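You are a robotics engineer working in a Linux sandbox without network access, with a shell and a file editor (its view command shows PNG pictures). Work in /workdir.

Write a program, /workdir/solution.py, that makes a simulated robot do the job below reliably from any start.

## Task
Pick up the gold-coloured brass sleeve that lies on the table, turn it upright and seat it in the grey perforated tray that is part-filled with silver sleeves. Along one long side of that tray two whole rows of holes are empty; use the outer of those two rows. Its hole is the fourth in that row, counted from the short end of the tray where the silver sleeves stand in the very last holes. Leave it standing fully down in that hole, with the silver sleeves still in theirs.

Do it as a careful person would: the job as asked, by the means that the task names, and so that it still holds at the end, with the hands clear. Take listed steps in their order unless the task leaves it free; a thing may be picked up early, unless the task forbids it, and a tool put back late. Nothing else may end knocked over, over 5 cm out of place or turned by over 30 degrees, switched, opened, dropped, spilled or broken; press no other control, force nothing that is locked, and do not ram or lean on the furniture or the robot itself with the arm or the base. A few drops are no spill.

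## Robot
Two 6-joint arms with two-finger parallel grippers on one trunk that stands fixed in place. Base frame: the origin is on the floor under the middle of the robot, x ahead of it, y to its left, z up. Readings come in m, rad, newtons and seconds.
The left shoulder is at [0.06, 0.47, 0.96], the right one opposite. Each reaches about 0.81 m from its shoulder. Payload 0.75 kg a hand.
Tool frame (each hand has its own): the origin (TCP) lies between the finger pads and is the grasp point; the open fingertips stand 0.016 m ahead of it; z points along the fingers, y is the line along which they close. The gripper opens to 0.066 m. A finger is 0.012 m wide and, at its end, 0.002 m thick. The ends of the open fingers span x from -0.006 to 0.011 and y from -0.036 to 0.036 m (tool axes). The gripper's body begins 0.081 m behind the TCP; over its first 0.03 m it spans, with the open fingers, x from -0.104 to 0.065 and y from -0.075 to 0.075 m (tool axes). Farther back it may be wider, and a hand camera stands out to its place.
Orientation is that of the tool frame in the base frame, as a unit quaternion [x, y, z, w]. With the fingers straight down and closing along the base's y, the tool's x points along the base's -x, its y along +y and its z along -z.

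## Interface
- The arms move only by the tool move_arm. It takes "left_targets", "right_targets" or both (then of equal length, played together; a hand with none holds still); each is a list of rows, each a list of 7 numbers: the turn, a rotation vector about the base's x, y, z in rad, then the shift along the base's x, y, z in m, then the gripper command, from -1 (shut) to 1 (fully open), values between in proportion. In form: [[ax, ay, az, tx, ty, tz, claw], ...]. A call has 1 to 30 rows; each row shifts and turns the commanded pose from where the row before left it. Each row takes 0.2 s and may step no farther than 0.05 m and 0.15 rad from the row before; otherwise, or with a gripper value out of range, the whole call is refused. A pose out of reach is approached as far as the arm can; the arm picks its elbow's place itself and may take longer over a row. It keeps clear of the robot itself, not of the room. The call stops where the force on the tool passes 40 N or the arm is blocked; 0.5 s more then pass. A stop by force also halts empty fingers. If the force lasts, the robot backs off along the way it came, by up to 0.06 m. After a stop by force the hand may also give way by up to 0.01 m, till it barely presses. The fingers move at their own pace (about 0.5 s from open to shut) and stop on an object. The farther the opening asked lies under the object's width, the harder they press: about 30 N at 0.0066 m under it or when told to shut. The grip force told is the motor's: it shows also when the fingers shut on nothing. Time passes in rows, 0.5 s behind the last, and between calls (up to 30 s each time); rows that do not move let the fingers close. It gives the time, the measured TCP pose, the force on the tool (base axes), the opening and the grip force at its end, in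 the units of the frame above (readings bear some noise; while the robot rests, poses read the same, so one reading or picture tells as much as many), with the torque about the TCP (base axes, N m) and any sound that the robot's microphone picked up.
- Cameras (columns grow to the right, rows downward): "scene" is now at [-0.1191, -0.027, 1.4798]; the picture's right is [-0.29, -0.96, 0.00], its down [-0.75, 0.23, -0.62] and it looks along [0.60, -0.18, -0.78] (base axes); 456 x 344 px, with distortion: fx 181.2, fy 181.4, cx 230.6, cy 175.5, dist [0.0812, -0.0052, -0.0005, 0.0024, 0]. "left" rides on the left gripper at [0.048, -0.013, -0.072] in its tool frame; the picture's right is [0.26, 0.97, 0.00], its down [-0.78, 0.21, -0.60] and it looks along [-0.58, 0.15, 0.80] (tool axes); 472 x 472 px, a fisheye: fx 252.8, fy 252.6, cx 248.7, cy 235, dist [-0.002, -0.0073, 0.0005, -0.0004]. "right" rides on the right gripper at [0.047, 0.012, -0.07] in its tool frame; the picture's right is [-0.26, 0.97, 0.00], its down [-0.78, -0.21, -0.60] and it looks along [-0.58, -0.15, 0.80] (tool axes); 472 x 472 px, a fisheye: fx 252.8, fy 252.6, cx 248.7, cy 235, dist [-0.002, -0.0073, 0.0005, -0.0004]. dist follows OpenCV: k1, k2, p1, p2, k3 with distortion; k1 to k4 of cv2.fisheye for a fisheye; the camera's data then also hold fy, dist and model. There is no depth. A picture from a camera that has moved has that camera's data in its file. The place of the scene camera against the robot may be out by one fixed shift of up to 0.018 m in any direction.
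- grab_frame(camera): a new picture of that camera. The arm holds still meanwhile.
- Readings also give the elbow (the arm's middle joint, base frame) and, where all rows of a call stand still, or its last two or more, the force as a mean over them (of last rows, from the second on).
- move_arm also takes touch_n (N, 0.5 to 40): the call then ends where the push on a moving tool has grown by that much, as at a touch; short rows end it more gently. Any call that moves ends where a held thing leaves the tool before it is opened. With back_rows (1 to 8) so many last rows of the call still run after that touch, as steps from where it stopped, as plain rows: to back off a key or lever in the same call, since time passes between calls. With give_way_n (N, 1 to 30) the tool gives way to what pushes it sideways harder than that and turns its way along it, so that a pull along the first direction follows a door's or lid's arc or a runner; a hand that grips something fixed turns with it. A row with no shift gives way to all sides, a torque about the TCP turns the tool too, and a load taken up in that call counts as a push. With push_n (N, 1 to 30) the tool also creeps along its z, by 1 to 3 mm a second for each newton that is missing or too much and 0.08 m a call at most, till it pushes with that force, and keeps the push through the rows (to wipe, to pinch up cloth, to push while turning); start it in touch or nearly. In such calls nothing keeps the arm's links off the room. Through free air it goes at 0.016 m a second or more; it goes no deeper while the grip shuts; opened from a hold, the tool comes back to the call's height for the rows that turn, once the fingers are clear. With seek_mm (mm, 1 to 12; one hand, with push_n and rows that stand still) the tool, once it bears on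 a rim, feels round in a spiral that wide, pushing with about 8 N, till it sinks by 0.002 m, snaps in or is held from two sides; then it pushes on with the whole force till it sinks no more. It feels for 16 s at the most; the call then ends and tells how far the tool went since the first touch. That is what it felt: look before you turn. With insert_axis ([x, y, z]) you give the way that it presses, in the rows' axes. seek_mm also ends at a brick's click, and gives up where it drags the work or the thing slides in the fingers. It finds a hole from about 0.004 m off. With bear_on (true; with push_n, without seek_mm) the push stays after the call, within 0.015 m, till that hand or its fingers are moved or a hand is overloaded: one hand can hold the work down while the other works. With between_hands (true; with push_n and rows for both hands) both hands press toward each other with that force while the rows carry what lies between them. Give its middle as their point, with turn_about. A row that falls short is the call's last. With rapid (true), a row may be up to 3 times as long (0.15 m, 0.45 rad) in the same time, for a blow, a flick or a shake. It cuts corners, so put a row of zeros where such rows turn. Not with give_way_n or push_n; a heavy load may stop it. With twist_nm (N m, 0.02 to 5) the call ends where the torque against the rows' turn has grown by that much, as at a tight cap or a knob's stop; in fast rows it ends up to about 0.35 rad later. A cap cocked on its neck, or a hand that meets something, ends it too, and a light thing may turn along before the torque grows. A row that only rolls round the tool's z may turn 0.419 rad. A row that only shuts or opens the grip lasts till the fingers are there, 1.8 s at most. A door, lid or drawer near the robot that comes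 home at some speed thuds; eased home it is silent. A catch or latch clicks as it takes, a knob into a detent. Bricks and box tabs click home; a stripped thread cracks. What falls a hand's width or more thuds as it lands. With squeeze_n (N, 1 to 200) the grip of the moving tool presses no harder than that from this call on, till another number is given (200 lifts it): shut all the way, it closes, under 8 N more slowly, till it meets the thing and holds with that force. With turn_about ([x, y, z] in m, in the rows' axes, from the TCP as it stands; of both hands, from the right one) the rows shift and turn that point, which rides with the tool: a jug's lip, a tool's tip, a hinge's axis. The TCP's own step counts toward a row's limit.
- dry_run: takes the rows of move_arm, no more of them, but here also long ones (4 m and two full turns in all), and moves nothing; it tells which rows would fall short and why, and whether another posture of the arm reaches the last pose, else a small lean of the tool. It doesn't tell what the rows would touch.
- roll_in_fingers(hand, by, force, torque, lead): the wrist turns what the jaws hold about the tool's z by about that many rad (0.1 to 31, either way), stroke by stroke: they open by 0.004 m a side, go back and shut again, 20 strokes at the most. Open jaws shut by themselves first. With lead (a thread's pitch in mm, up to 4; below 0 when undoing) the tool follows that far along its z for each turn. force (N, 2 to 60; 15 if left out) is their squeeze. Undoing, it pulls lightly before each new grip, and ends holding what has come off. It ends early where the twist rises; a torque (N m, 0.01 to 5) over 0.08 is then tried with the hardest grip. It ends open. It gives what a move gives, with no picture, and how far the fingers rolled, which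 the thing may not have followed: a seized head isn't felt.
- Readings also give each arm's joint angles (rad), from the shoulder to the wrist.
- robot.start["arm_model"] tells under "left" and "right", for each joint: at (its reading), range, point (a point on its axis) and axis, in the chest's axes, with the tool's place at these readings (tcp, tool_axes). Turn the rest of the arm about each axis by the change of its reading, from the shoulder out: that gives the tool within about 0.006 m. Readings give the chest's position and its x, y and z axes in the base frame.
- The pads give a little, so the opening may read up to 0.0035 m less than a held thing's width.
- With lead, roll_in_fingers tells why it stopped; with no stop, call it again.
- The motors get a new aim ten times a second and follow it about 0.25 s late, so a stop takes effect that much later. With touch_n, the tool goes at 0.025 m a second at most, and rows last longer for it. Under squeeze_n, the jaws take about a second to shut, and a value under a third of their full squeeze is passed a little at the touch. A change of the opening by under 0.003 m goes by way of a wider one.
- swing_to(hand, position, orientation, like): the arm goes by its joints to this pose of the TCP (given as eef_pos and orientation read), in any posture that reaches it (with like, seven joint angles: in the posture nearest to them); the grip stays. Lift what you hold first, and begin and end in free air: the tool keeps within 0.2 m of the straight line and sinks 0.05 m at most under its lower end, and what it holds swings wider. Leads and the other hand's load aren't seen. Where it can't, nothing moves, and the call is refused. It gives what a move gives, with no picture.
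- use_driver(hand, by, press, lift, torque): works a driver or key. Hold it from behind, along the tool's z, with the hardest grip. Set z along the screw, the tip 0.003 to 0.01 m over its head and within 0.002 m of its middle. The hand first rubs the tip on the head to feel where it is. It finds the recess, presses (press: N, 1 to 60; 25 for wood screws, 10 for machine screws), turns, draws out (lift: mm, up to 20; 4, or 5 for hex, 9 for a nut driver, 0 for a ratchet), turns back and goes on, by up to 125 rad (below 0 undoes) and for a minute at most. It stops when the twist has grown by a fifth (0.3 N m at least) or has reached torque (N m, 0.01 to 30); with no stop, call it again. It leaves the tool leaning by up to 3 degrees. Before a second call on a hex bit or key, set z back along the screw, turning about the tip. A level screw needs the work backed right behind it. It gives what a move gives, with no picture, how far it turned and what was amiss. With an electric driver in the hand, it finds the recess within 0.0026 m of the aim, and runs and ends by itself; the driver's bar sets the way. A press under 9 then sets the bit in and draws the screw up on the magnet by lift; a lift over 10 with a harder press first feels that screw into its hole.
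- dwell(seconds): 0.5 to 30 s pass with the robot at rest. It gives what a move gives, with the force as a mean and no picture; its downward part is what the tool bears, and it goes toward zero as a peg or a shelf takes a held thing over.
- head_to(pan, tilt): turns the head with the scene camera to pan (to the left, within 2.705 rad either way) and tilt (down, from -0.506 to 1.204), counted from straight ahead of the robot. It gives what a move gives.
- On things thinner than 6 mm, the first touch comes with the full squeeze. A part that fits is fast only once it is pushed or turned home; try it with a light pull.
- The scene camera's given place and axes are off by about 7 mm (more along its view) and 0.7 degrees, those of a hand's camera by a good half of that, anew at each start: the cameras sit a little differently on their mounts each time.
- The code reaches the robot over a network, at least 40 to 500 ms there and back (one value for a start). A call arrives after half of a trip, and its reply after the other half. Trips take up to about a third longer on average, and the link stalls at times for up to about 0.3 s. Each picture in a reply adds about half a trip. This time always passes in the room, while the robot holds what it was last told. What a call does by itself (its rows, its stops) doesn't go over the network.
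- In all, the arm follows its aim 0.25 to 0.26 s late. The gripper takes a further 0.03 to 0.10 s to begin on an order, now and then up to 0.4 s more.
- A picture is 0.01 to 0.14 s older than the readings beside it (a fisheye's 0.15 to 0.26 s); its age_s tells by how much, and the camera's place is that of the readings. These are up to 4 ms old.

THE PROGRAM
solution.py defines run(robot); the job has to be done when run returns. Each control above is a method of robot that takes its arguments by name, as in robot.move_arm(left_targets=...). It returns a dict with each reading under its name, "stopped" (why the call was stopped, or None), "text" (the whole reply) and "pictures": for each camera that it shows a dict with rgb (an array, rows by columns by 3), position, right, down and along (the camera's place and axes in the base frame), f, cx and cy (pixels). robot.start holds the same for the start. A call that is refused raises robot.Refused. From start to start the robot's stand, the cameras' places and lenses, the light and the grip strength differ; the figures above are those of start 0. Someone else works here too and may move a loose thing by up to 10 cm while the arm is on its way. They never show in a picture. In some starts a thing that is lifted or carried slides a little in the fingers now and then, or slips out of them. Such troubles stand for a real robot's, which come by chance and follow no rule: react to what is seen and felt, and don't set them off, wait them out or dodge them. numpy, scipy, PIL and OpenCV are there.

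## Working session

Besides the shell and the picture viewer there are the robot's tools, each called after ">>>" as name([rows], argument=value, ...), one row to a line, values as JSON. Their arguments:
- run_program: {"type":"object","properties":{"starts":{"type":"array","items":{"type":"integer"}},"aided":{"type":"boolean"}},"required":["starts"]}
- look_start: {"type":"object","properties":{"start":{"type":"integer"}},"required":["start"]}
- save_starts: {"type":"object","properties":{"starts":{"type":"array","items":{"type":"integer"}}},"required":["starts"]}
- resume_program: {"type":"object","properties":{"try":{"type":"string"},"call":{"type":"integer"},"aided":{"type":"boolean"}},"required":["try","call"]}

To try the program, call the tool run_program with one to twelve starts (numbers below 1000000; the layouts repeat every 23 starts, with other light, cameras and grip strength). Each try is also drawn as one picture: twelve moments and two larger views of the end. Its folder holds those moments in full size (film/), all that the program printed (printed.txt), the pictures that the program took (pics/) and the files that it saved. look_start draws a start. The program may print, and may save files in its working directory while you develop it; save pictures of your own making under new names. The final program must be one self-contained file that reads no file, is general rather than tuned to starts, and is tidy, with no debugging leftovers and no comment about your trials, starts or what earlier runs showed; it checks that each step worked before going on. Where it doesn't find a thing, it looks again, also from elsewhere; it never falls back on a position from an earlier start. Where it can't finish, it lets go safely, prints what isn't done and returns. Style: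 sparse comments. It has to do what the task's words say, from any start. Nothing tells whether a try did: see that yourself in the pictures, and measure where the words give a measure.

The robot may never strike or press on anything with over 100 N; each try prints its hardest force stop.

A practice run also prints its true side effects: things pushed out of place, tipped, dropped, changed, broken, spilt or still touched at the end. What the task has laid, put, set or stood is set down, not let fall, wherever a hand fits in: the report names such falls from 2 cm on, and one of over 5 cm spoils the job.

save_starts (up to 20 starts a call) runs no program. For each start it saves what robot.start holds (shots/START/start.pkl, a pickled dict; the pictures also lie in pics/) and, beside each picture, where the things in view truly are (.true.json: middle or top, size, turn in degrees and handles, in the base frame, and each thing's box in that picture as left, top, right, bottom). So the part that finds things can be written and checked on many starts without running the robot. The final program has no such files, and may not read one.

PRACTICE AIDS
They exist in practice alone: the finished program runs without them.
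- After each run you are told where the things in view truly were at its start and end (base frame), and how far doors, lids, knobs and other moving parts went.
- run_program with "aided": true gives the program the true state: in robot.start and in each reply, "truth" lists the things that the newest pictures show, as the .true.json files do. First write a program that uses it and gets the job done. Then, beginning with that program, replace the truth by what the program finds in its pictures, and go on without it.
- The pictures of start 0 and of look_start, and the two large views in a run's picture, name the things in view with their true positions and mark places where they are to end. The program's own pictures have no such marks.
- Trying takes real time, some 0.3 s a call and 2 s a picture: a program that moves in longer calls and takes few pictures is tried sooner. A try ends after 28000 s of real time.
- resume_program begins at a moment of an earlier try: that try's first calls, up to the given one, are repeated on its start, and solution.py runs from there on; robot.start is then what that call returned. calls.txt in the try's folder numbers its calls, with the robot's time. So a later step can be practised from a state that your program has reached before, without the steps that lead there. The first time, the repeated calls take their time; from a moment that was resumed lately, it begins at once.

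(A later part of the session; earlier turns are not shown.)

```bash
cd /workdir; ls -la . dev tools runs; cat dev/p0_head.py dev/p1_tray.py
```

```text
.:
total 64
drwxr-xr-x  9 agent agent  4096 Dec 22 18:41 .
drwxr-xr-x 22 root  root   4096 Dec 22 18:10 ..
drwxr-xr-x  2 agent agent  4096 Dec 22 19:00 dev
drwxr-xr-x  2 agent agent  4096 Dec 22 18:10 pics
drwxr-xr-x  6 agent agent  4096 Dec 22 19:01 runs
drwxr-xr-x 42 agent agent  4096 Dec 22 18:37 shots
-rw-r--r--  1 agent agent 26415 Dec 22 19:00 solution.py
drwxr-xr-x  3 agent agent  4096 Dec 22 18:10 start0
drwxr-xr-x  2 agent agent  4096 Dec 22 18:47 tools
drwxr-xr-x  2 agent agent  4096 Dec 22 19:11 viz

dev:
total 68
drwxr-xr-x 2 agent agent 4096 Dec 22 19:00 .
drwxr-xr-x 9 agent agent 4096 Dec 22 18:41 ..
-rw-r--r-- 1 agent agent 3261 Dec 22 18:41 base.py
-rw-r--r-- 1 agent agent 1160 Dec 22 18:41 e1.py
-rw-r--r-- 1 agent agent 2121 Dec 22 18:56 e2.py
-rw-r--r-- 1 agent agent 1253 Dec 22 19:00 e3.py
-rw-r--r-- 1 agent agent  607 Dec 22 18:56 log.py
-rw-r--r-- 1 agent agent 5043 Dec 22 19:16 p0_head.py
-rw-r--r-- 1 agent agent 8827 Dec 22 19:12 p1_tray.py
-rw-r--r-- 1 agent agent 9650 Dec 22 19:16 p2_sleeve.py
-rw-r--r-- 1 agent agent 4807 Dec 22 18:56 p3_arm.py

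runs:
total 24
drwxr-xr-x 6 agent agent 4096 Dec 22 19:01 .
drwxr-xr-x 9 agent agent 4096 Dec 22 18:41 ..
drwxr-xr-x 3 agent agent 4096 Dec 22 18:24 002_start1
drwxr-xr-x 4 agent agent 4096 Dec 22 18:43 004_start0
drwxr-xr-x 4 agent agent 4096 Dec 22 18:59 005_start0
drwxr-xr-x 4 agent agent 4096 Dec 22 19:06 006_start0

tools:
total 20
drwxr-xr-x 2 agent agent 4096 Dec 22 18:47 .
drwxr-xr-x 9 agent agent 4096 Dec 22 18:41 ..
-rw-r--r-- 1 agent agent 1069 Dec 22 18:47 lib.py
-rw-r--r-- 1 agent agent  534 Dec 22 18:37 summ.py
-rw-r--r-- 1 agent agent  597 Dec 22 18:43 tile.py
"""Stand the brass sleeve in the fourth hole of the tray's outer empty row."""
import cv2
import numpy as np
from scipy import ndimage
from scipy.optimize import least_squares
from scipy.spatial import cKDTree
from scipy.spatial.transform import Rotation

SLEEVE_LENGTH, SLEEVE_RADIUS = 0.065, 0.004
COLUMNS, ROWS, PITCH = 11, 6, 0.0221
BORE_RADIUS, RIM_RADIUS, CHAMFER, HOLE_DEPTH = 0.0048, 0.0058, 0.001, 0.031
TRAY_SIZE = np.array([0.274, 0.150, 0.033])
GOAL_NUMBER = 4
UP = np.array([0.0, 0.0, 1.0])

# Tray frame: origin in the middle of the top face, x along the rows, z up.
CELLS = np.array([(i, j) for j in range(ROWS) for i in range(COLUMNS)])
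HOLES = np.column_stack([(CELLS - [(COLUMNS - 1) / 2, (ROWS - 1) / 2]) * PITCH, np.zeros(len(CELLS))])


# ---------------------------------------------------------------- geometry

def unit(v):
    v = np.asarray(v, float)
    return v / np.linalg.norm(v, axis=-1, keepdims=True)


def rot(v):
    return Rotation.from_rotvec(v).as_matrix()


def rotvec(R):
    return Rotation.from_matrix(R).as_rotvec()


def level(heading):
    return np.array([np.cos(heading), np.sin(heading), 0.0])


def heading_of(v):
    return np.arctan2(v[1], v[0])


class Pose:
    def __init__(self, R=np.eye(3), p=np.zeros(3)):
        self.R, self.p = np.array(R, float), np.array(p, float)

    def __matmul__(self, other):
        return Pose(self.R @ other.R, self(other.p))

    def __call__(self, points):
        return np.asarray(points) @ self.R.T + self.p

    def inv(self):
        return Pose(self.R.T, -self.p @ self.R)

    def shifted(self, shift):
        return Pose(self.R, self.p + shift)

    def nudged(self, x):
        return Pose(rot(x[3:6]) @ self.R, self.p + x[:3])


class View:
    """A picture with its lens; pose is the camera's place as the robot reads it."""

    def __init__(self, picture):
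        self.rgb = np.asarray(picture["rgb"], np.float32)
        self.grey = np.log(self.rgb.mean(2) + 10)
        self.gold = gold_map(self)
        axes = np.column_stack([picture["right"], picture["down"], picture["along"]])
        self.pose = Pose(Rotation.from_matrix(axes).as_matrix(), picture["position"])
        self.f = np.array([picture["f"], picture.get("fy", picture["f"])])
        self.c = np.array([picture["cx"], picture["cy"]])
        self.fisheye = picture.get("model") == "fisheye"
        self.k = np.zeros(5)
        self.k[:len(picture.get("dist", []))] = picture.get("dist", [])

    def _bend(self, a):
        k, s = self.k, a * a
        return a * (1 + s * (k[0] + s * (k[1] + s * (k[2] + s * k[3]))))

    def _distort(self, xy):
        k1, k2, p1, p2, k3 = self.k
        x, y = xy[..., 0], xy[..., 1]
        s = np.minimum(x * x + y * y, 5.0)
        g = 1 + s * (k1 + s * (k2 + s * k3))
        return np.stack([x * g + 2 * p1 * x * y + p2 * (s + 2 * x * x),
                         y * g + 2 * p2 * x * y + p1 * (s + 2 * y * y)], -1)

    def project(self, points, pose):
        c = (points - pose.p) @ pose.R
        if not self.fisheye:
            return self._distort(c[..., :2] / np.maximum(c[..., 2:], 1e-6)) * self.f + self.c
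        r = np.hypot(c[..., 0], c[..., 1]) + 1e-12
        angle = np.minimum(np.arctan2(r, c[..., 2]), 1.6)
        return c[..., :2] * (self._bend(angle) / r)[..., None] * self.f + self.c

    def rays(self, pixels, pose):
        seen = (np.asarray(pixels, float) - self.c) / self.f
        if self.fisheye:
            r = np.linalg.norm(seen, axis=-1, keepdims=True) + 1e-12
            angle = r
            for _ in range(6):
                angle = angle + r - self._bend(angle)
            return np.concatenate([seen / r * np.sin(angle), np.cos(angle)], -1) @ pose.R.T
        xy = seen
        for _ in range(20):
            xy = xy + 0.7 * (seen - self._distort(xy))
        return unit(np.concatenate([xy, np.ones_like(xy[..., :1])], -1)) @ pose.R.T

    def on_plane(self, pixels, pose, z):
        d = self.rays(pixels, pose)
        return pose.p + d * (z - pose.p[2]) / np.minimum(d[..., 2:], -1e-3)

    def inside(self, pixels):
        size = np.array(self.grey.shape[::-1])
        ok = ((pixels > 2) & (pixels < size - 3)).all(-1)
        return ok & (np.linalg.norm((pixels - self.c) / self.f, axis=-1) < 1.02) if self.fisheye else ok

    def sample(self, image, pixels):
        """Bilinear values at the pixels, NaN outside the picture."""
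        at = [pixels[..., 1], pixels[..., 0]]
        planes = [image] if image.ndim == 2 else np.moveaxis(image, 2, 0)
        values = np.stack([ndimage.map_coordinates(p, at, order=1, mode="nearest") for p in planes], -1)
        values[~self.inside(pixels)] = np.nan
        return values[..., 0] if image.ndim == 2 else values


def plane_grid(centre, half, step):
    ticks = np.arange(-half, half, step)
    x, y = np.meshgrid(ticks, ticks)
    return np.stack([x, y, np.zeros_like(x)], -1) + centre


def circle(count):
    a = np.arange(count) * 2 * np.pi / count
    return np.column_stack([np.cos(a), np.sin(a), np.zeros(count)])


# ---------------------------------------------------------------- the tray

def hole_contrast(view, pose, centres):
    """How much darker each place is than nearly all of the ring round it."""
    core = np.vstack([circle(8) * 0.6, circle(4) * 0.3]) * BORE_RADIUS - UP * CHAMFER / 2
    ring = circle(16) * 1.35 * RIM_RADIUS
    inner = view.sample(view.grey, view.project(centres[:, None] + core, pose))
    outer = view.sample(view.grey, view.project(centres[:, None] + ring, pose))
    return np.percentile(outer, 20, axis=1) - np.percentile(inner, 70, axis=1)


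def dark_spots(view, pose, centre, half):
    """Hole-sized dark spots on the level plane through centre."""
    grid = plane_grid(centre, half, 0.001)
    flat = np.nan_to_num(view.sample(view.grey, view.project(grid, pose)), nan=3.0)
    response = cv2.GaussianBlur(flat, (0, 0), 5.0) - cv2.GaussianBlur(flat, (0, 0), 3.0)
    spots = grid[(response == ndimage.maximum_filter(response, 9)) & (response > 0.02)]
    return spots[hole_contrast(view, pose, spots) > 0.12] if len(spots) else spots


def grow_lattice(xy):
    """The largest square lattice of about the tray's pitch: spot numbers and their cells."""
    tree = cKDTree(xy)
    best, taken = {}, set()
    for seed in np.argsort(tree.query(xy, 6)[0].sum(1)):
        if seed in taken:
            continue
        near = [n for n in tree.query(xy[seed], 5)[1][1:] if 0.7 < np.linalg.norm(xy[n] - xy[seed]) / PITCH < 1.3]
        pairs = [(a, b) for a in near for b in near
                 if np.linalg.det(unit([xy[a] - xy[seed], xy[b] - xy[seed]])) > 0.95]
        if not pairs:
            continue
        cells = {(0, 0): seed, (1, 0): pairs[0][0], (0, 1): pairs[0][1]}
        for _ in range(14):
            ij, at = np.array(list(cells), float), xy[list(cells.values())]
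            steps = [(1, 0), (-1, 0), (0, 1), (0, -1)]
            steps += [(2 * a, 2 * b) for a, b in steps] if len(cells) >= 10 else []
            border = {(i + a, j + b) for i, j in cells for a, b in steps} - set(cells)
            count = len(cells)
            for cell in sorted(border):
                w = 1 / (1 + ((ij - cell) ** 2).sum(1, keepdims=True))
                guess = np.linalg.lstsq(np.c_[ij - cell, np.ones(len(ij))] * w, at * w, rcond=None)[0][2]
                miss, n = tree.query(guess)
                if miss < 0.17 * PITCH and n not in cells.values():
                    cells[cell] = n
            if len(cells) == count:
                break
        if len(cells) >= 8:
            taken |= set(cells.values())
        if len(cells) > len(best):
            best = cells
    return list(best.values()), np.array(list(best), float)


def outline(margin):
    """Points along the top face's four sides, margin outside them."""
    t = np.linspace(-0.9, 0.9, 30)
    a, b = TRAY_SIZE[:2] / 2
    sides = [np.c_[t * a, 0 * t + s * (b + margin), 0 * t] for s in (-1, 1)]
    sides += [np.c_[0 * t + s * (a + margin), t * b, 0 * t] for s in (-1, 1)]
    return np.array(sides)


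def tray_evidence(view, pose):
    """Bright-to-dark steps along the outline, for the long sides and for the short ends."""
    inner, outer = (view.sample(view.grey, view.project(outline(m), pose)) for m in (-0.004, 0.005))
    step = np.nan_to_num(np.clip(inner - outer, -0.5, 0.5)) * 2
    return step.mean(1)


def fit_rims(view, pose, usable=True):
    """Refine the camera's pose in the tray frame on the edges of the open holes.

    The dark of a hole ends at the bore on the far side and at the chamfer's rim on the near side.
    """
    spokes, step = circle(24), 0.0002
    radii = np.arange(0.0015, 0.009, step)
    for _ in range(3):
        holes = HOLES[(hole_contrast(view, pose, HOLES) > 0.15) & usable]
        if len(holes) < 5:
            return None
        lines = holes[:, None, None] + spokes[None, :, None] * radii[:, None]
        values = np.exp(view.sample(view.grey, view.project(lines, pose)))
        plate = np.median(values[..., -6:], axis=-1, keepdims=True)
        dark = np.median(values[..., :5], axis=(1, 2), keepdims=True)
        share = np.nan_to_num((values - dark) / np.maximum(plate - dark, 1.0), nan=9.0)
        good = (share.max(-1) < 1.3) & (share[..., 0] < 0.5) & (plate > 1.15 * dark)[..., 0]
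        good &= np.ptp(share[..., -6:], axis=-1) < 0.35
        if good.sum() < 40:
            return None
        share = share[good]
        k, each = np.argmax(share > 0.5, -1), np.arange(len(share))
        radius = radii[k] - step * (share[each, k] - 0.5) / (share[each, k] - share[each, k - 1] + 1e-9)
        centres = np.broadcast_to(holes[:, None], good.shape + (3,))[good]
        outward = np.broadcast_to(spokes, good.shape + (3,))[good]
        points = centres + outward * radius[:, None]
        pixels = view.project(points, pose)
        tangent = unit(view.project(points + 1e-4 * np.cross(UP, outward), pose) - pixels)
        radial = (view.project(points + 1e-4 * outward, pose) - pixels) / 1e-4
        scale = np.abs(tangent[:, 0] * radial[:, 1] - tangent[:, 1] * radial[:, 0])
        rays = view.rays(pixels, Pose())

        def misses(x):
            camera = pose.nudged(x)
            d = rays @ camera.R.T
            top, bore = (np.linalg.norm((camera.p + d * (z - camera.p[2]) / d[:, 2:] - centres)[:, :2], axis=1)
                         for z in (0.0, -CHAMFER))
            return np.maximum(top - RIM_RADIUS, bore - BORE_RADIUS) * scale - x[6]

        fit = least_squares(misses, np.zeros(7), loss="cauchy", f_scale=0.35, x_scale="jac", max_nfev=15)
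        pose = pose.nudged(fit.x)
    view.rim = (len(holes), fit.x[6], np.median(np.abs(fit.fun)))
    return pose if np.median(np.abs(fit.fun)) < 0.6 else None


def lattice_pose(view, guess, centre, half):
    """The camera's pose in a frame laid on the lattice of holes, and the lattice's points."""
    spots = dark_spots(view, guess, centre, half)
    if len(spots) < 8:
        return None, []
    numbers, cells = grow_lattice(spots[:, :2])
    if len(numbers) < 8:
        return None, []
    points = np.c_[cells * PITCH, np.zeros(len(cells))]
    spots = spots[numbers]
    pixels = view.project(spots, guess)
    a, b = [(p - p.mean(0))[:, :2] @ [1, 1j] for p in (spots, points)]
    ratio = np.vdot(a, b) / np.vdot(a, a)
    turn = rot(UP * np.angle(ratio))
    pose = Pose(turn @ guess.R, points.mean(0) + abs(ratio) * turn @ (guess.p - spots.mean(0)))
    fit = least_squares(lambda x: np.r_[(view.project(points, pose.nudged(x)) - pixels).ravel(), x[3:5] / 0.1],
                        np.zeros(6), loss="soft_l1", x_scale="jac")
    return pose.nudged(fit.x), points


def find_tray(view, guess, centres, half, usable=None):
    """The camera's pose in the tray frame, or None.

    guess is its rough pose in an upright frame, centres are the places to search round. With usable
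    (which holes are empty) that frame is roughly the tray's, and this settles the half turn.
    """
    pose, points = max((lattice_pose(view, guess, c, half) for c in centres), key=lambda found: len(found[1]))
    if pose is None:
        return None
    anchor = points[np.argmin(np.linalg.norm(points - np.median(points, axis=0), axis=1))]
    turns = [rot(UP * np.pi / 2 * n) for n in range(4)]
    turns.sort(key=lambda turn: -np.trace(turn @ pose.R @ guess.R.T))
    options = []
    for turn in turns[:2 if usable is None else 1]:
        for hole in HOLES:
            frame = Pose(turn, hole - turn @ anchor)
            stray = (np.abs(frame(points)[:, :2]) > HOLES.max(0)[:2] + 0.001).any(1).sum()
            if stray <= 0.25 * len(points):
                sides = tray_evidence(view, frame @ pose)
                options.append((sides.sum() - 0.05 * stray, min(sides[:2].max(), sides[2:].max()), frame @ pose))
    options.sort(key=lambda option: -option[0])
    view.options = [o[:2] for o in options[:3]]
    if not options or options[0][1] < 0.15 or (len(options) > 1 and options[0][0] - options[1][0] < 0.2):
        return None
    return fit_rims(view, options[0][2], True if usable is None else usable)


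def read_tray(contrast):
    """From the holes' contrasts: whether the frame needs a half turn, and the goal's number; None if unclear."""
    empty = (np.nan_to_num(contrast) > 0.4 * np.nanpercentile(contrast, 80)).reshape(ROWS, COLUMNS)
    sides = empty[:2].sum(), empty[-2:].sum()
    if max(sides) < 2 * COLUMNS - 2 or abs(sides[0] - sides[1]) < 4:
        return None
    half_turn = sides[1] > sides[0]
    if half_turn:
        empty = empty[::-1, ::-1]
    first, last = empty[2:, 0].sum(), empty[2:, -1].sum()
    if max(first, last) < ROWS - 2 or abs(first - last) < 2:
        return None
    goal = GOAL_NUMBER - 1 if first < last else COLUMNS - GOAL_NUMBER
    return (half_turn, goal, empty.ravel()) if empty[0, goal] else None
```

```bash
cd /workdir; cat dev/p2_sleeve.py dev/p3_arm.py
```

```text
# ---------------------------------------------------------------- the brass sleeve

def gold_map(view):
    """Yellowness of each pixel, with the camera's colour cast taken out."""
    rgb = view.rgb
    top, low = rgb.max(2), rgb.min(2)
    greys = rgb[(low > 70) & (top < 225) & (top - low < 0.25 * top)]
    if len(greys) > 500:
        rgb = rgb / np.median(greys / greys.mean(1, keepdims=True), axis=0)
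    red, green, blue = np.moveaxis(rgb, 2, 0)
    return np.minimum(red, 1.15 * green) - blue - 0.5 * np.maximum(green - red, 0)


def lying_candidates(view, pose, centre, half):
    """Gold bars of the sleeve's size on the level plane through centre: (contrast, ends), best first."""
    step = 0.002
    grid = plane_grid(centre, half, step)
    flat = np.nan_to_num(view.sample(view.gold, view.project(grid, pose))).astype(np.float32)
    flat = cv2.morphologyEx(np.minimum(flat, 90), cv2.MORPH_TOPHAT, np.ones((11, 11), np.uint8))
    x, y = np.meshgrid(*[np.arange(-30, 31) * step] * 2)
    headings = np.arange(24) * np.pi / 24
    scores = []
    for heading in headings:
        along, across = x * np.cos(heading) + y * np.sin(heading), y * np.cos(heading) - x * np.sin(heading)

        def mean(a, b, length, width):
            box = ((np.abs(along - a) <= length / 2) & (np.abs(across - b) <= width / 2)).astype(np.float32)
            return cv2.filter2D(flat, -1, box / box.sum())

        body = np.min([mean(a, 0, 0.016, 0.005) for a in (-0.017, 0, 0.017)], 0)
        around = [mean(0, b, 0.05, 0.005) for b in (-0.012, 0.012)] + [mean(a, 0, 0.012, 0.01) for a in (-0.048, 0.048)]
        scores.append(0.5 * (body + mean(0, 0, 0.06, 0.005)) - np.max(around, 0) - 2 * np.maximum(12 - body, 0))
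    best, which = np.max(scores, 0), np.argmax(scores, 0)
    peaks = np.argwhere((best == ndimage.maximum_filter(best, 21)) & (best > 12))
    found = []
    for r, c in peaks:
        ends = grid[r, c] + np.outer([-0.5, 0.5], level(headings[which[r, c]])) * SLEEVE_LENGTH
        core = np.linspace(0.008, 0.057, 20), np.linspace(-0.002, 0.002, 5)
        gold, red = (np.nan_to_num(strip(view, pose, ends, image, *core)[0]) for image in (view.gold, view.rgb[..., 0]))
        saturation = np.median(gold) / (np.median(red) + 1)
        if saturation > 0.15:
            found.append((best[r, c] * min(saturation / 0.3, 1.0) ** 2, ends))
    return sorted(found, key=lambda f: -f[0])


def strip(view, pose, ends, image, along, across):
    """The image on a flat strip that runs along the sleeve and faces the camera, and the strip's pixels."""
    axis = unit(ends[1] - ends[0])
    side = unit(np.cross(axis, ends.mean(0) - pose.p))
    pixels = view.project(ends[0] + along[:, None, None] * axis + across[None, :, None] * side, pose)
    return view.sample(image, pixels), side


def trace_axis(view, pose, ends, reach):
    """Shift a stretch of the sleeve's axis across the line of sight onto the gold in the picture."""
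    step = 0.00025
    length = np.linalg.norm(ends[1] - ends[0])
    along = np.linspace(0.03, 0.97, 40) * length
    across = np.arange(-reach - 0.015, reach + 0.015, step)
    values, side = strip(view, pose, ends, view.gold, along, across)
    body = ndimage.uniform_filter1d(np.clip(np.nan_to_num(values), 0, 45), 28, axis=1)
    ridge = body - np.maximum(np.roll(body, 36, 1), np.roll(body, -36, 1))
    offsets = np.arange(-int(reach / step), int(reach / step) + 1, 2) + len(across) // 2
    first, last = np.meshgrid(offsets, offsets, indexing="ij")
    columns = np.round(first[..., None] + (last - first)[..., None] * along / length).astype(int)
    score = ridge[np.arange(len(along)), columns].mean(-1)
    i, j = np.unravel_index(np.argmax(score), score.shape)
    view.line_score = score[i, j]
    if score[i, j] < 7:
        return None
    ends = ends + np.outer(across[[offsets[i], offsets[j]]], side)

    across = np.arange(-0.009, 0.009, step)
    for _ in range(2):
        values, side = strip(view, pose, ends, view.gold, along, across)
        found = []
        for part in np.array_split(np.arange(len(along)), 10):
            profile = values[part].mean(0)
            edges = [falling_edge(profile[::way], across[::way] * way, SLEEVE_RADIUS) for way in (-1, 1)]
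            if None not in edges:
                found.append((along[part].mean(), (edges[1] - edges[0]) / 2, edges[1] + edges[0]))
        if len(found) < 4:
            return None
        at, centre, width = np.array(found).T
        line = least_squares(lambda x: x[0] + (x[1] - x[0]) * at / length - centre, np.zeros(2),
                             loss="cauchy", f_scale=0.00015, x_scale=0.001).x
        ends = ends + np.outer(line, side)
    view.width = np.median(width)
    return ends


def falling_edge(profile, at, expected):
    """Where the gold falls off near the expected place, or None."""
    inner = profile[(at > expected - 0.004) & (at < expected - 0.001)]
    outer = profile[(at > expected + 0.002) & (at < expected + 0.005)]
    if min(len(inner), len(outer)) < 3 or not np.isfinite(np.r_[inner, outer]).all():
        return None
    high, low = np.percentile(inner, 70), np.median(outer)
    if high - low < 8:
        return None
    k = np.flatnonzero((profile > (high + low) / 2) & (at < expected + 0.0025))[-1]
    return at[k] + (at[1] - at[0]) * np.clip((profile[k] - (high + low) / 2) / (profile[k] - profile[k + 1] + 1e-9), 0, 1)


def trace_end(view, pose, ends, reach):
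    """The place on the axis, within reach of ends[1], where the sleeve's outline ends; or None."""
    step = 0.00025
    length = np.linalg.norm(ends[1] - ends[0])
    along = length + np.arange(-reach - 0.014, reach + 0.014, step)
    values, _ = strip(view, pose, ends, view.gold, along, np.arange(-0.0025, 0.0026, 0.0005))
    beside, _ = strip(view, pose, ends, view.gold, along, np.array([-0.009, -0.008, 0.008, 0.009]))
    profile = np.percentile(values, 65, axis=1)
    mean = ndimage.uniform_filter1d(np.minimum(np.nan_to_num(profile - np.median(beside, axis=1)), 35), 48)
    drop = np.roll(mean, 24) - np.roll(mean, -24)
    drop[np.abs(along - length) > reach] = 0
    k = np.argmax(drop)
    if drop[k] < 8 or mean[k + 24] > 0.6 * mean[k - 24]:
        return None
    slope = np.nan_to_num(np.roll(profile, 4) - np.roll(profile, -4))
    k += np.argmax(slope[k - 10:k + 7]) - 10
    edge = falling_edge(profile, along, along[k])
    return None if edge is None else ends[0] + edge * unit(ends[1] - ends[0])


def overhang(ends, camera):
    """How far past ends[1] the rim of the end face seems to reach, seen from the camera."""
    ray, axis = unit(ends[1] - camera), unit(ends[1] - ends[0])
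    return 0.9 * SLEEVE_RADIUS * abs(ray @ axis) / max(np.linalg.norm(np.cross(ray, axis)), 0.3)


def part_of(ends, start, stop):
    return ends[0] + np.outer([start, stop], unit(ends[1] - ends[0]))


def lying_sleeve(view, pose, ends, reach=0.01):
    """The ends of the lying sleeve, its known length giving the distance; None if it is not there."""
    for _ in range(2):
        middle = trace_axis(view, pose, part_of(ends, 0.008, SLEEVE_LENGTH - 0.008), reach)
        if middle is None:
            return None
        line = part_of(middle, -0.008, SLEEVE_LENGTH - 0.008)
        tips = [trace_end(view, pose, line[::way], reach + 0.006) for way in (-1, 1)]
        if tips[0] is None or tips[1] is None:
            return None
        flat = (tips - pose.p) * ((ends.mean(0)[2] - pose.p[2]) / (tips - pose.p)[:, 2:]) + pose.p
        extra = np.array([overhang(flat[::-1], pose.p), overhang(flat, pose.p)])
        scale = (SLEEVE_LENGTH + extra.sum()) / np.linalg.norm(flat[1] - flat[0])
        if not 0.7 < scale < 1.4:
            return None
        ends = part_of(pose.p + (flat - pose.p) * scale, extra[0], extra[0] + SLEEVE_LENGTH)
        reach = 0.003
    return ends if 0.005 < view.width < 0.013 else None


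def sight_upright(view, pose, ends, reach, hidden_top):
    """What one picture shows of an upright sleeve (top, foot): two points of its axis, and its ends."""
    shown = min(SLEEVE_LENGTH - 0.004, ends[0][2] - 0.004)
    if shown - hidden_top < 0.01:
        return None
    middle = trace_axis(view, pose, part_of(ends, hidden_top, shown), reach)
    if middle is None:
        return None
    line = part_of(middle, -hidden_top, SLEEVE_LENGTH - hidden_top)
    top = trace_end(view, pose, line[::-1], reach + 0.004)
    foot = trace_end(view, pose, line, reach + 0.004) if ends[1][2] > 0.001 else None
    return pose.p, middle, (top, foot)


def fit_upright(sightings, prior, doubt):
    """The sleeve's ends that best suit the sightings and a prior that may be out by doubt."""
    def ends_for(x):
        return part_of(prior + x.reshape(2, 3), 0, SLEEVE_LENGTH)

    def misses(x):
        ends, found = ends_for(x), []
        for camera, middle, tips in sightings:
            normal = unit(np.cross(ends[0] - camera, ends[1] - camera))
            found += list((middle - camera) @ normal / 0.00025)
            for tip, way in zip(tips, (-1, 1)):
                if tip is not None:
                    model = part_of(ends[::way], 0, SLEEVE_LENGTH + overhang(ends[::way], camera))[1]
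                    found.append((tip - camera) @ unit(np.cross(normal, model - camera)) / (0.0006 if way > 0 else 0.001))
        return np.array(found)

    def cost(x):
        return np.r_[misses(x), (ends_for(x) - prior).ravel() / doubt, (prior[1] + x[3:] - ends_for(x)[1]) / 0.001]

    x = least_squares(cost, np.zeros(6), x_scale=0.001).x
    x = least_squares(cost, x, loss="cauchy", f_scale=1.5, x_scale=0.001).x
    return ends_for(x), misses(x)


# ---------------------------------------------------------------- the arms

REAL_JOINTS = [0, 1, 3, 4, 5, 6]
FULL_OPENING = 0.066


def tool_axes(heading, tilt, camera_up):
    """Fingers leaning from straight down towards the heading, closing level."""
    z = np.sin(tilt) * level(heading) - np.cos(tilt) * UP
    x = (np.cos(tilt) * level(heading) + np.sin(tilt) * UP) * (1 if camera_up else -1)
    return np.column_stack([x, np.cross(z, x), z])


class Chain:
    """An arm's kinematics, from the model that the robot tells."""

    def __init__(self, start, side):
        model = start["arm_model"][side]
        chest = Pose(Rotation.from_matrix(np.transpose(start["chest axes"])).as_matrix(), start["chest position"])
        self.at, self.range = (np.array(model[key])[REAL_JOINTS] for key in ("at", "range"))
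        self.points = chest(np.array(model["point"])[REAL_JOINTS])
        self.axes = unit(np.array(model["axis"])[REAL_JOINTS]) @ chest.R.T
        self.tool = chest @ Pose(Rotation.from_matrix(np.transpose(model["tool_axes"])).as_matrix(), model["tcp"])
        self.shoulder = self.points[1]

    def links(self, q):
        moved, points, axes = Pose(), [], []
        for point, axis, turn in zip(self.points, self.axes, rot(self.axes * (q - self.at)[:, None])):
            points.append(moved(point))
            axes.append(moved.R @ axis)
            moved = moved @ Pose(turn, point - turn @ point)
        return moved @ self.tool, np.array(points), np.array(axes)

    def forward(self, q):
        return self.links(q)[0]

    def inverse(self, goal, q):
        """Joint angles for the goal near q, and what is left of the error."""
        for _ in range(50):
            tool, points, axes = self.links(q)
            error = np.r_[goal.p - tool.p, 0.2 * rotvec(goal.R @ tool.R.T)]
            if np.linalg.norm(error) < 1e-6:
                break
            J = np.vstack([np.cross(axes, tool.p - points).T, 0.2 * axes.T])
            step = J.T @ np.linalg.solve(J @ J.T + 1e-6 * np.eye(6), error)
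            q = np.clip(q + step / max(1.0, np.abs(step).max() / 0.3), *self.range.T)
        return q, np.linalg.norm(error)


class Arm:
    def __init__(self, robot, side):
        self.robot, self.side = robot, side
        self.chain = Chain(robot.start, side)
        self.read(robot.start)
        self.aim, self.claw = self.pose, 1.0

    def read(self, reply):
        get = lambda name: np.array(reply[f"{self.side}_{name}"])
        self.pose = Pose(Rotation.from_quat(get("orientation")).as_matrix(), get("eef_pos"))
        self.q = self.chain.inverse(self.pose, get("joint angles")[REAL_JOINTS])[0]
        self.force, self.opening = get("force"), float(get("opening"))
        self.stopped = reply["stopped"]
        self.reply = reply

    def look(self):
        return View(self.robot.grab_frame(camera=self.side)["pictures"][self.side])

    def follow(self, poses, rest=0, **options):
        """Send the commanded pose through the poses, one row each."""
        rows, last = [], self.aim
        for pose in list(poses) + [poses[-1]] * rest:
            rows.append([float(v) for v in (*rotvec(pose.R @ last.R.T), *(pose.p - last.p), self.claw)])
            last = pose
        self.aim = last
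        for i in range(0, len(rows), 30):
            self.read(self.robot.move_arm(**{f"{self.side}_targets": rows[i:i + 30]}, **options))
            if self.stopped:
                self.aim = self.pose
                break

    def glide(self, goal, pace=0.025, **options):
        shift, turn = goal.p - self.aim.p, rotvec(goal.R @ self.aim.R.T)
        n = int(max(1, np.ceil(np.linalg.norm(shift) / pace), np.ceil(np.linalg.norm(turn) / 0.12)))
        self.follow([self.aim.nudged(np.r_[shift, turn] * (i + 1) / n) for i in range(n)], **options)

    def reach(self, goal, tries=2, **options):
        """Move so that the read pose, not the commanded one, comes to the goal."""
        for _ in range(tries):
            self.glide(self.aim.nudged(np.r_[goal.p - self.pose.p, rotvec(goal.R @ self.pose.R.T)]), **options)

    def swing(self, q_goal):
        """Move along a straight line in joint space."""
        q = self.chain.inverse(self.aim, self.q)[0]
        n = int(np.ceil(np.abs(q_goal - q).max() / 0.02)) + 1
        poses, last = [], self.aim
        for s in np.linspace(0, 1, n)[1:]:
            pose = self.chain.forward(q + s * (q_goal - q))
            if s == 1 or np.linalg.norm(pose.p - last.p) > 0.02 or np.linalg.norm(rotvec(pose.R @ last.R.T)) > 0.09:
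                poses.append(pose)
                last = pose
        self.follow(poses)

    def grip(self, opening, rest=3, **options):
        self.claw = float(np.clip(2 * opening / FULL_OPENING - 1, -1, 1))
        self.follow([self.aim], rest, **options)
```

```bash
cd /workdir; cat dev/log.py dev/e2.py dev/e3.py; cat tools/lib.py tools/tile.py
```

```text
import pickle
class Log:
    def __init__(s,robot):
        s.r=robot; s.log=[('start',{},robot.start)]; s.start=robot.start; s.Refused=robot.Refused
    def __getattr__(s,n):
        def f(**k):
            r=getattr(s.r,n)(**k); s.log.append((n,k,r)); return r
        return f
    def save(s): pickle.dump(s.log,open('log.pkl','wb'))
def truth(r,name):
    return [t for t in r['truth'] if t['name']==name]
def show(tag,a):
    print(tag,len(a.robot.log)-1,'p',a.pose.p,'err',np.round((a.pose.p-a.aim.p)*1e3,1),'dq',np.round((a.q-a.chain.inverse(a.aim,a.q)[0])*1e3),'F',a.force,'op',a.opening,a.stopped)
def run(robot):
    np.set_printoptions(precision=4,suppress=True,linewidth=200)
    robot=Log(robot)
    try:
        L=Arm(robot,'left');R=Arm(robot,'right')
        b=np.array(truth(robot.start,'brass sleeve')[0]['centre']); h=np.array(truth(robot.start,'front row tray hole')[0]['top'])+[0,0,0.031]
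        tilt=np.radians(32); G=np.array([0.001,0,0.0125])
        ends=b+np.outer([-.5,.5],[0.065,0,0])
        def grasp(ends,up):
            a=unit(ends[1]-ends[0]); Rm=tool_axes(heading_of(a),tilt,True)
            return Pose(Rm,ends[0]+0.014*a+UP*up-Rm@G)
        q,e=L.chain.inverse(grasp(ends,0.12),np.array([1,0.5,1.5,-0.7,0.8,-1.7]))
        L.swing(q); show('hover',L)
        L.claw=0.0
        for up in (0.06,0.03,0.015):
            v=L.look()
            f=lying_candidates(v,v.pose,ends.mean(0),0.15)
            e=f[0][1]
            if (e[1]-e[0])[0]<0: e=e[::-1]
            ends=lying_sleeve(v,v.pose,e); print('ends',ends.ravel(),v.width)
            L.reach(grasp(ends,up),tries=2); show('up',L)
        for i in range(8):
            v=L.look(); e=lying_sleeve(v,v.pose,ends)
            if e is not None: print('   in tool',np.round(L.pose.inv()(e).ravel()*1e3,1),'gap',(L.pose(G)-e[0])*1e3)
            L.glide(L.aim.shifted(-UP*0.004)); show('down',L)
        L.look()
        L.grip(0,rest=4); show('grip',L); print(L.reply['left_grasp_force'])
        L.look()
        L.glide(L.aim.shifted(UP*0.08)); show('lift',L)
        L.look()
        hd=heading_of(h-L.chain.shoulder)
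        Rm=tool_axes(hd,np.pi/2-tilt,False)
        goal=Pose(Rm,h+UP*(0.051+0.03)-Rm@G)
        q1,e=L.chain.inverse(goal,np.array([1,0.8,0.8,0,0.5,0])); print(q1,e)
        mid=Pose(tool_axes(hd,np.radians(45),False),[b[0]-0.04,b[1]-0.03,0.92])
        qm,e=L.chain.inverse(mid,np.array([1,0.8,0.8,0,0.5,0])); print(qm,e)
        R.glide(Pose(tool_axes(0.9,0.1,False),h+[-0.06,-0.14,0.12])); show('R',R)
        L.swing(qm); show('mid',L); L.look()
        L.swing(q1); show('over',L); L.reach(goal); show('over',L)
        L.look(); R.look(); robot.grab_frame(camera='scene')
    finally:
        robot.save()
def run(robot):
    np.set_printoptions(precision=4,suppress=True,linewidth=200)
    robot=Log(robot)
    try:
        L=Arm(robot,'left');R=Arm(robot,'right')
        b=np.array(truth(robot.start,'brass sleeve')[0]['centre']); h=np.array(truth(robot.start,'front row tray hole')[0]['top'])+[0,0,0.031]
        tilt=np.radians(32); G=np.array([0.001,0,0.0125])
        R.glide(Pose(tool_axes(0.9,0.1,False),h+[-0.06,-0.18,0.14]))
        hd=heading_of(h-L.chain.shoulder)
        Rm=tool_axes(hd,np.pi/2-tilt,False)
        goal=Pose(Rm,h+UP*(0.051+0.06)-Rm@G)
        q1,e=L.chain.inverse(goal,np.array([1,0.8,0.8,0,0.5,0]))
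        L.swing(q1)
        qc=q1.copy()
        def cmd(j,d,look=True,rest=0):
            qc[j]+=d
            L.follow([L.chain.forward(qc)],rest)
            print(j,len(robot.log)-1,'qc',np.round((qc-q1)*1e3,1),'q',np.round((L.q-q1)*1e3,1),L.force)
            if look: L.look()
        cmd(0,0); cmd(0,0,rest=5); 
        for j,st,n in ((1,0.012,7),(2,0.012,7),(0,0.002,7),(4,0.008,6),(5,0.008,6),(3,0.008,6)):
            sg=-1 if j in (1,2,4) else 1
            for i in range(n): cmd(j,sg*st)
            for i in range(n+2): cmd(j,-sg*st)
            for i in range(2): cmd(j,sg*st)
    finally:
        robot.save()
import glob,json,pickle,sys,time
src=''.join(open(f).read() for f in sorted(glob.glob('/workdir/dev/p[0-9]_*.py')))
exec(compile(src,'sol','exec'))
np.set_printoptions(precision=4,suppress=True,linewidth=200)
def load(png):
    d=json.load(open(png[:-4]+'.json')); d['rgb']=cv2.imread(png)[:,:,::-1].copy(); return d
def canvas(v,s=2): return cv2.resize(v.rgb[:,:,::-1].astype(np.uint8),None,fx=s,fy=s,interpolation=cv2.INTER_CUBIC)
def dots(im,px,s=2,col=(0,0,255),r=0):
    for p in np.reshape(px,(-1,2)):
        if np.isfinite(p).all(): cv2.circle(im,tuple(np.round((p+0.5)*s-0.5).astype(int).tolist()),r,col,-1)
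def draw_tray(im,v,pose,s=2):
    dots(im,v.project(HOLES[:,None]+circle(12)*RIM_RADIUS,pose),s); dots(im,v.project(outline(0),pose),s,(255,0,255),1)
def tile(ims,cols,out='/workdir/viz/a.png'):
    H=max(i.shape[0] for i in ims);W=max(i.shape[1] for i in ims);rows=(len(ims)+cols-1)//cols
    o=np.zeros((rows*H,cols*W,3),np.uint8)
    for k,i in enumerate(ims): o[k//cols*H:k//cols*H+i.shape[0],k%cols*W:k%cols*W+i.shape[1]]=i
    cv2.imwrite(out,o)
import sys,cv2,numpy as np
out,scale,cols=sys.argv[1],float(sys.argv[2]),int(sys.argv[3])
ims=[cv2.imread(f) for f in sys.argv[4:]]
ims=[cv2.resize(i,None,fx=scale,fy=scale,interpolation=cv2.INTER_CUBIC if scale>1 else cv2.INTER_AREA) for i in ims]
for i,f in zip(ims,sys.argv[4:]): cv2.putText(i,'/'.join(f.split('/')[-3::2]),(3,14),0,0.45,(0,255,255),1)
H=max(i.shape[0] for i in ims);W=max(i.shape[1] for i in ims)
rows=(len(ims)+cols-1)//cols
o=np.zeros((rows*H,cols*W,3),np.uint8)
for k,i in enumerate(ims): o[k//cols*H:k//cols*H+i.shape[0],k%cols*W:k%cols*W+i.shape[1]]=i
cv2.imwrite(out,o)
```

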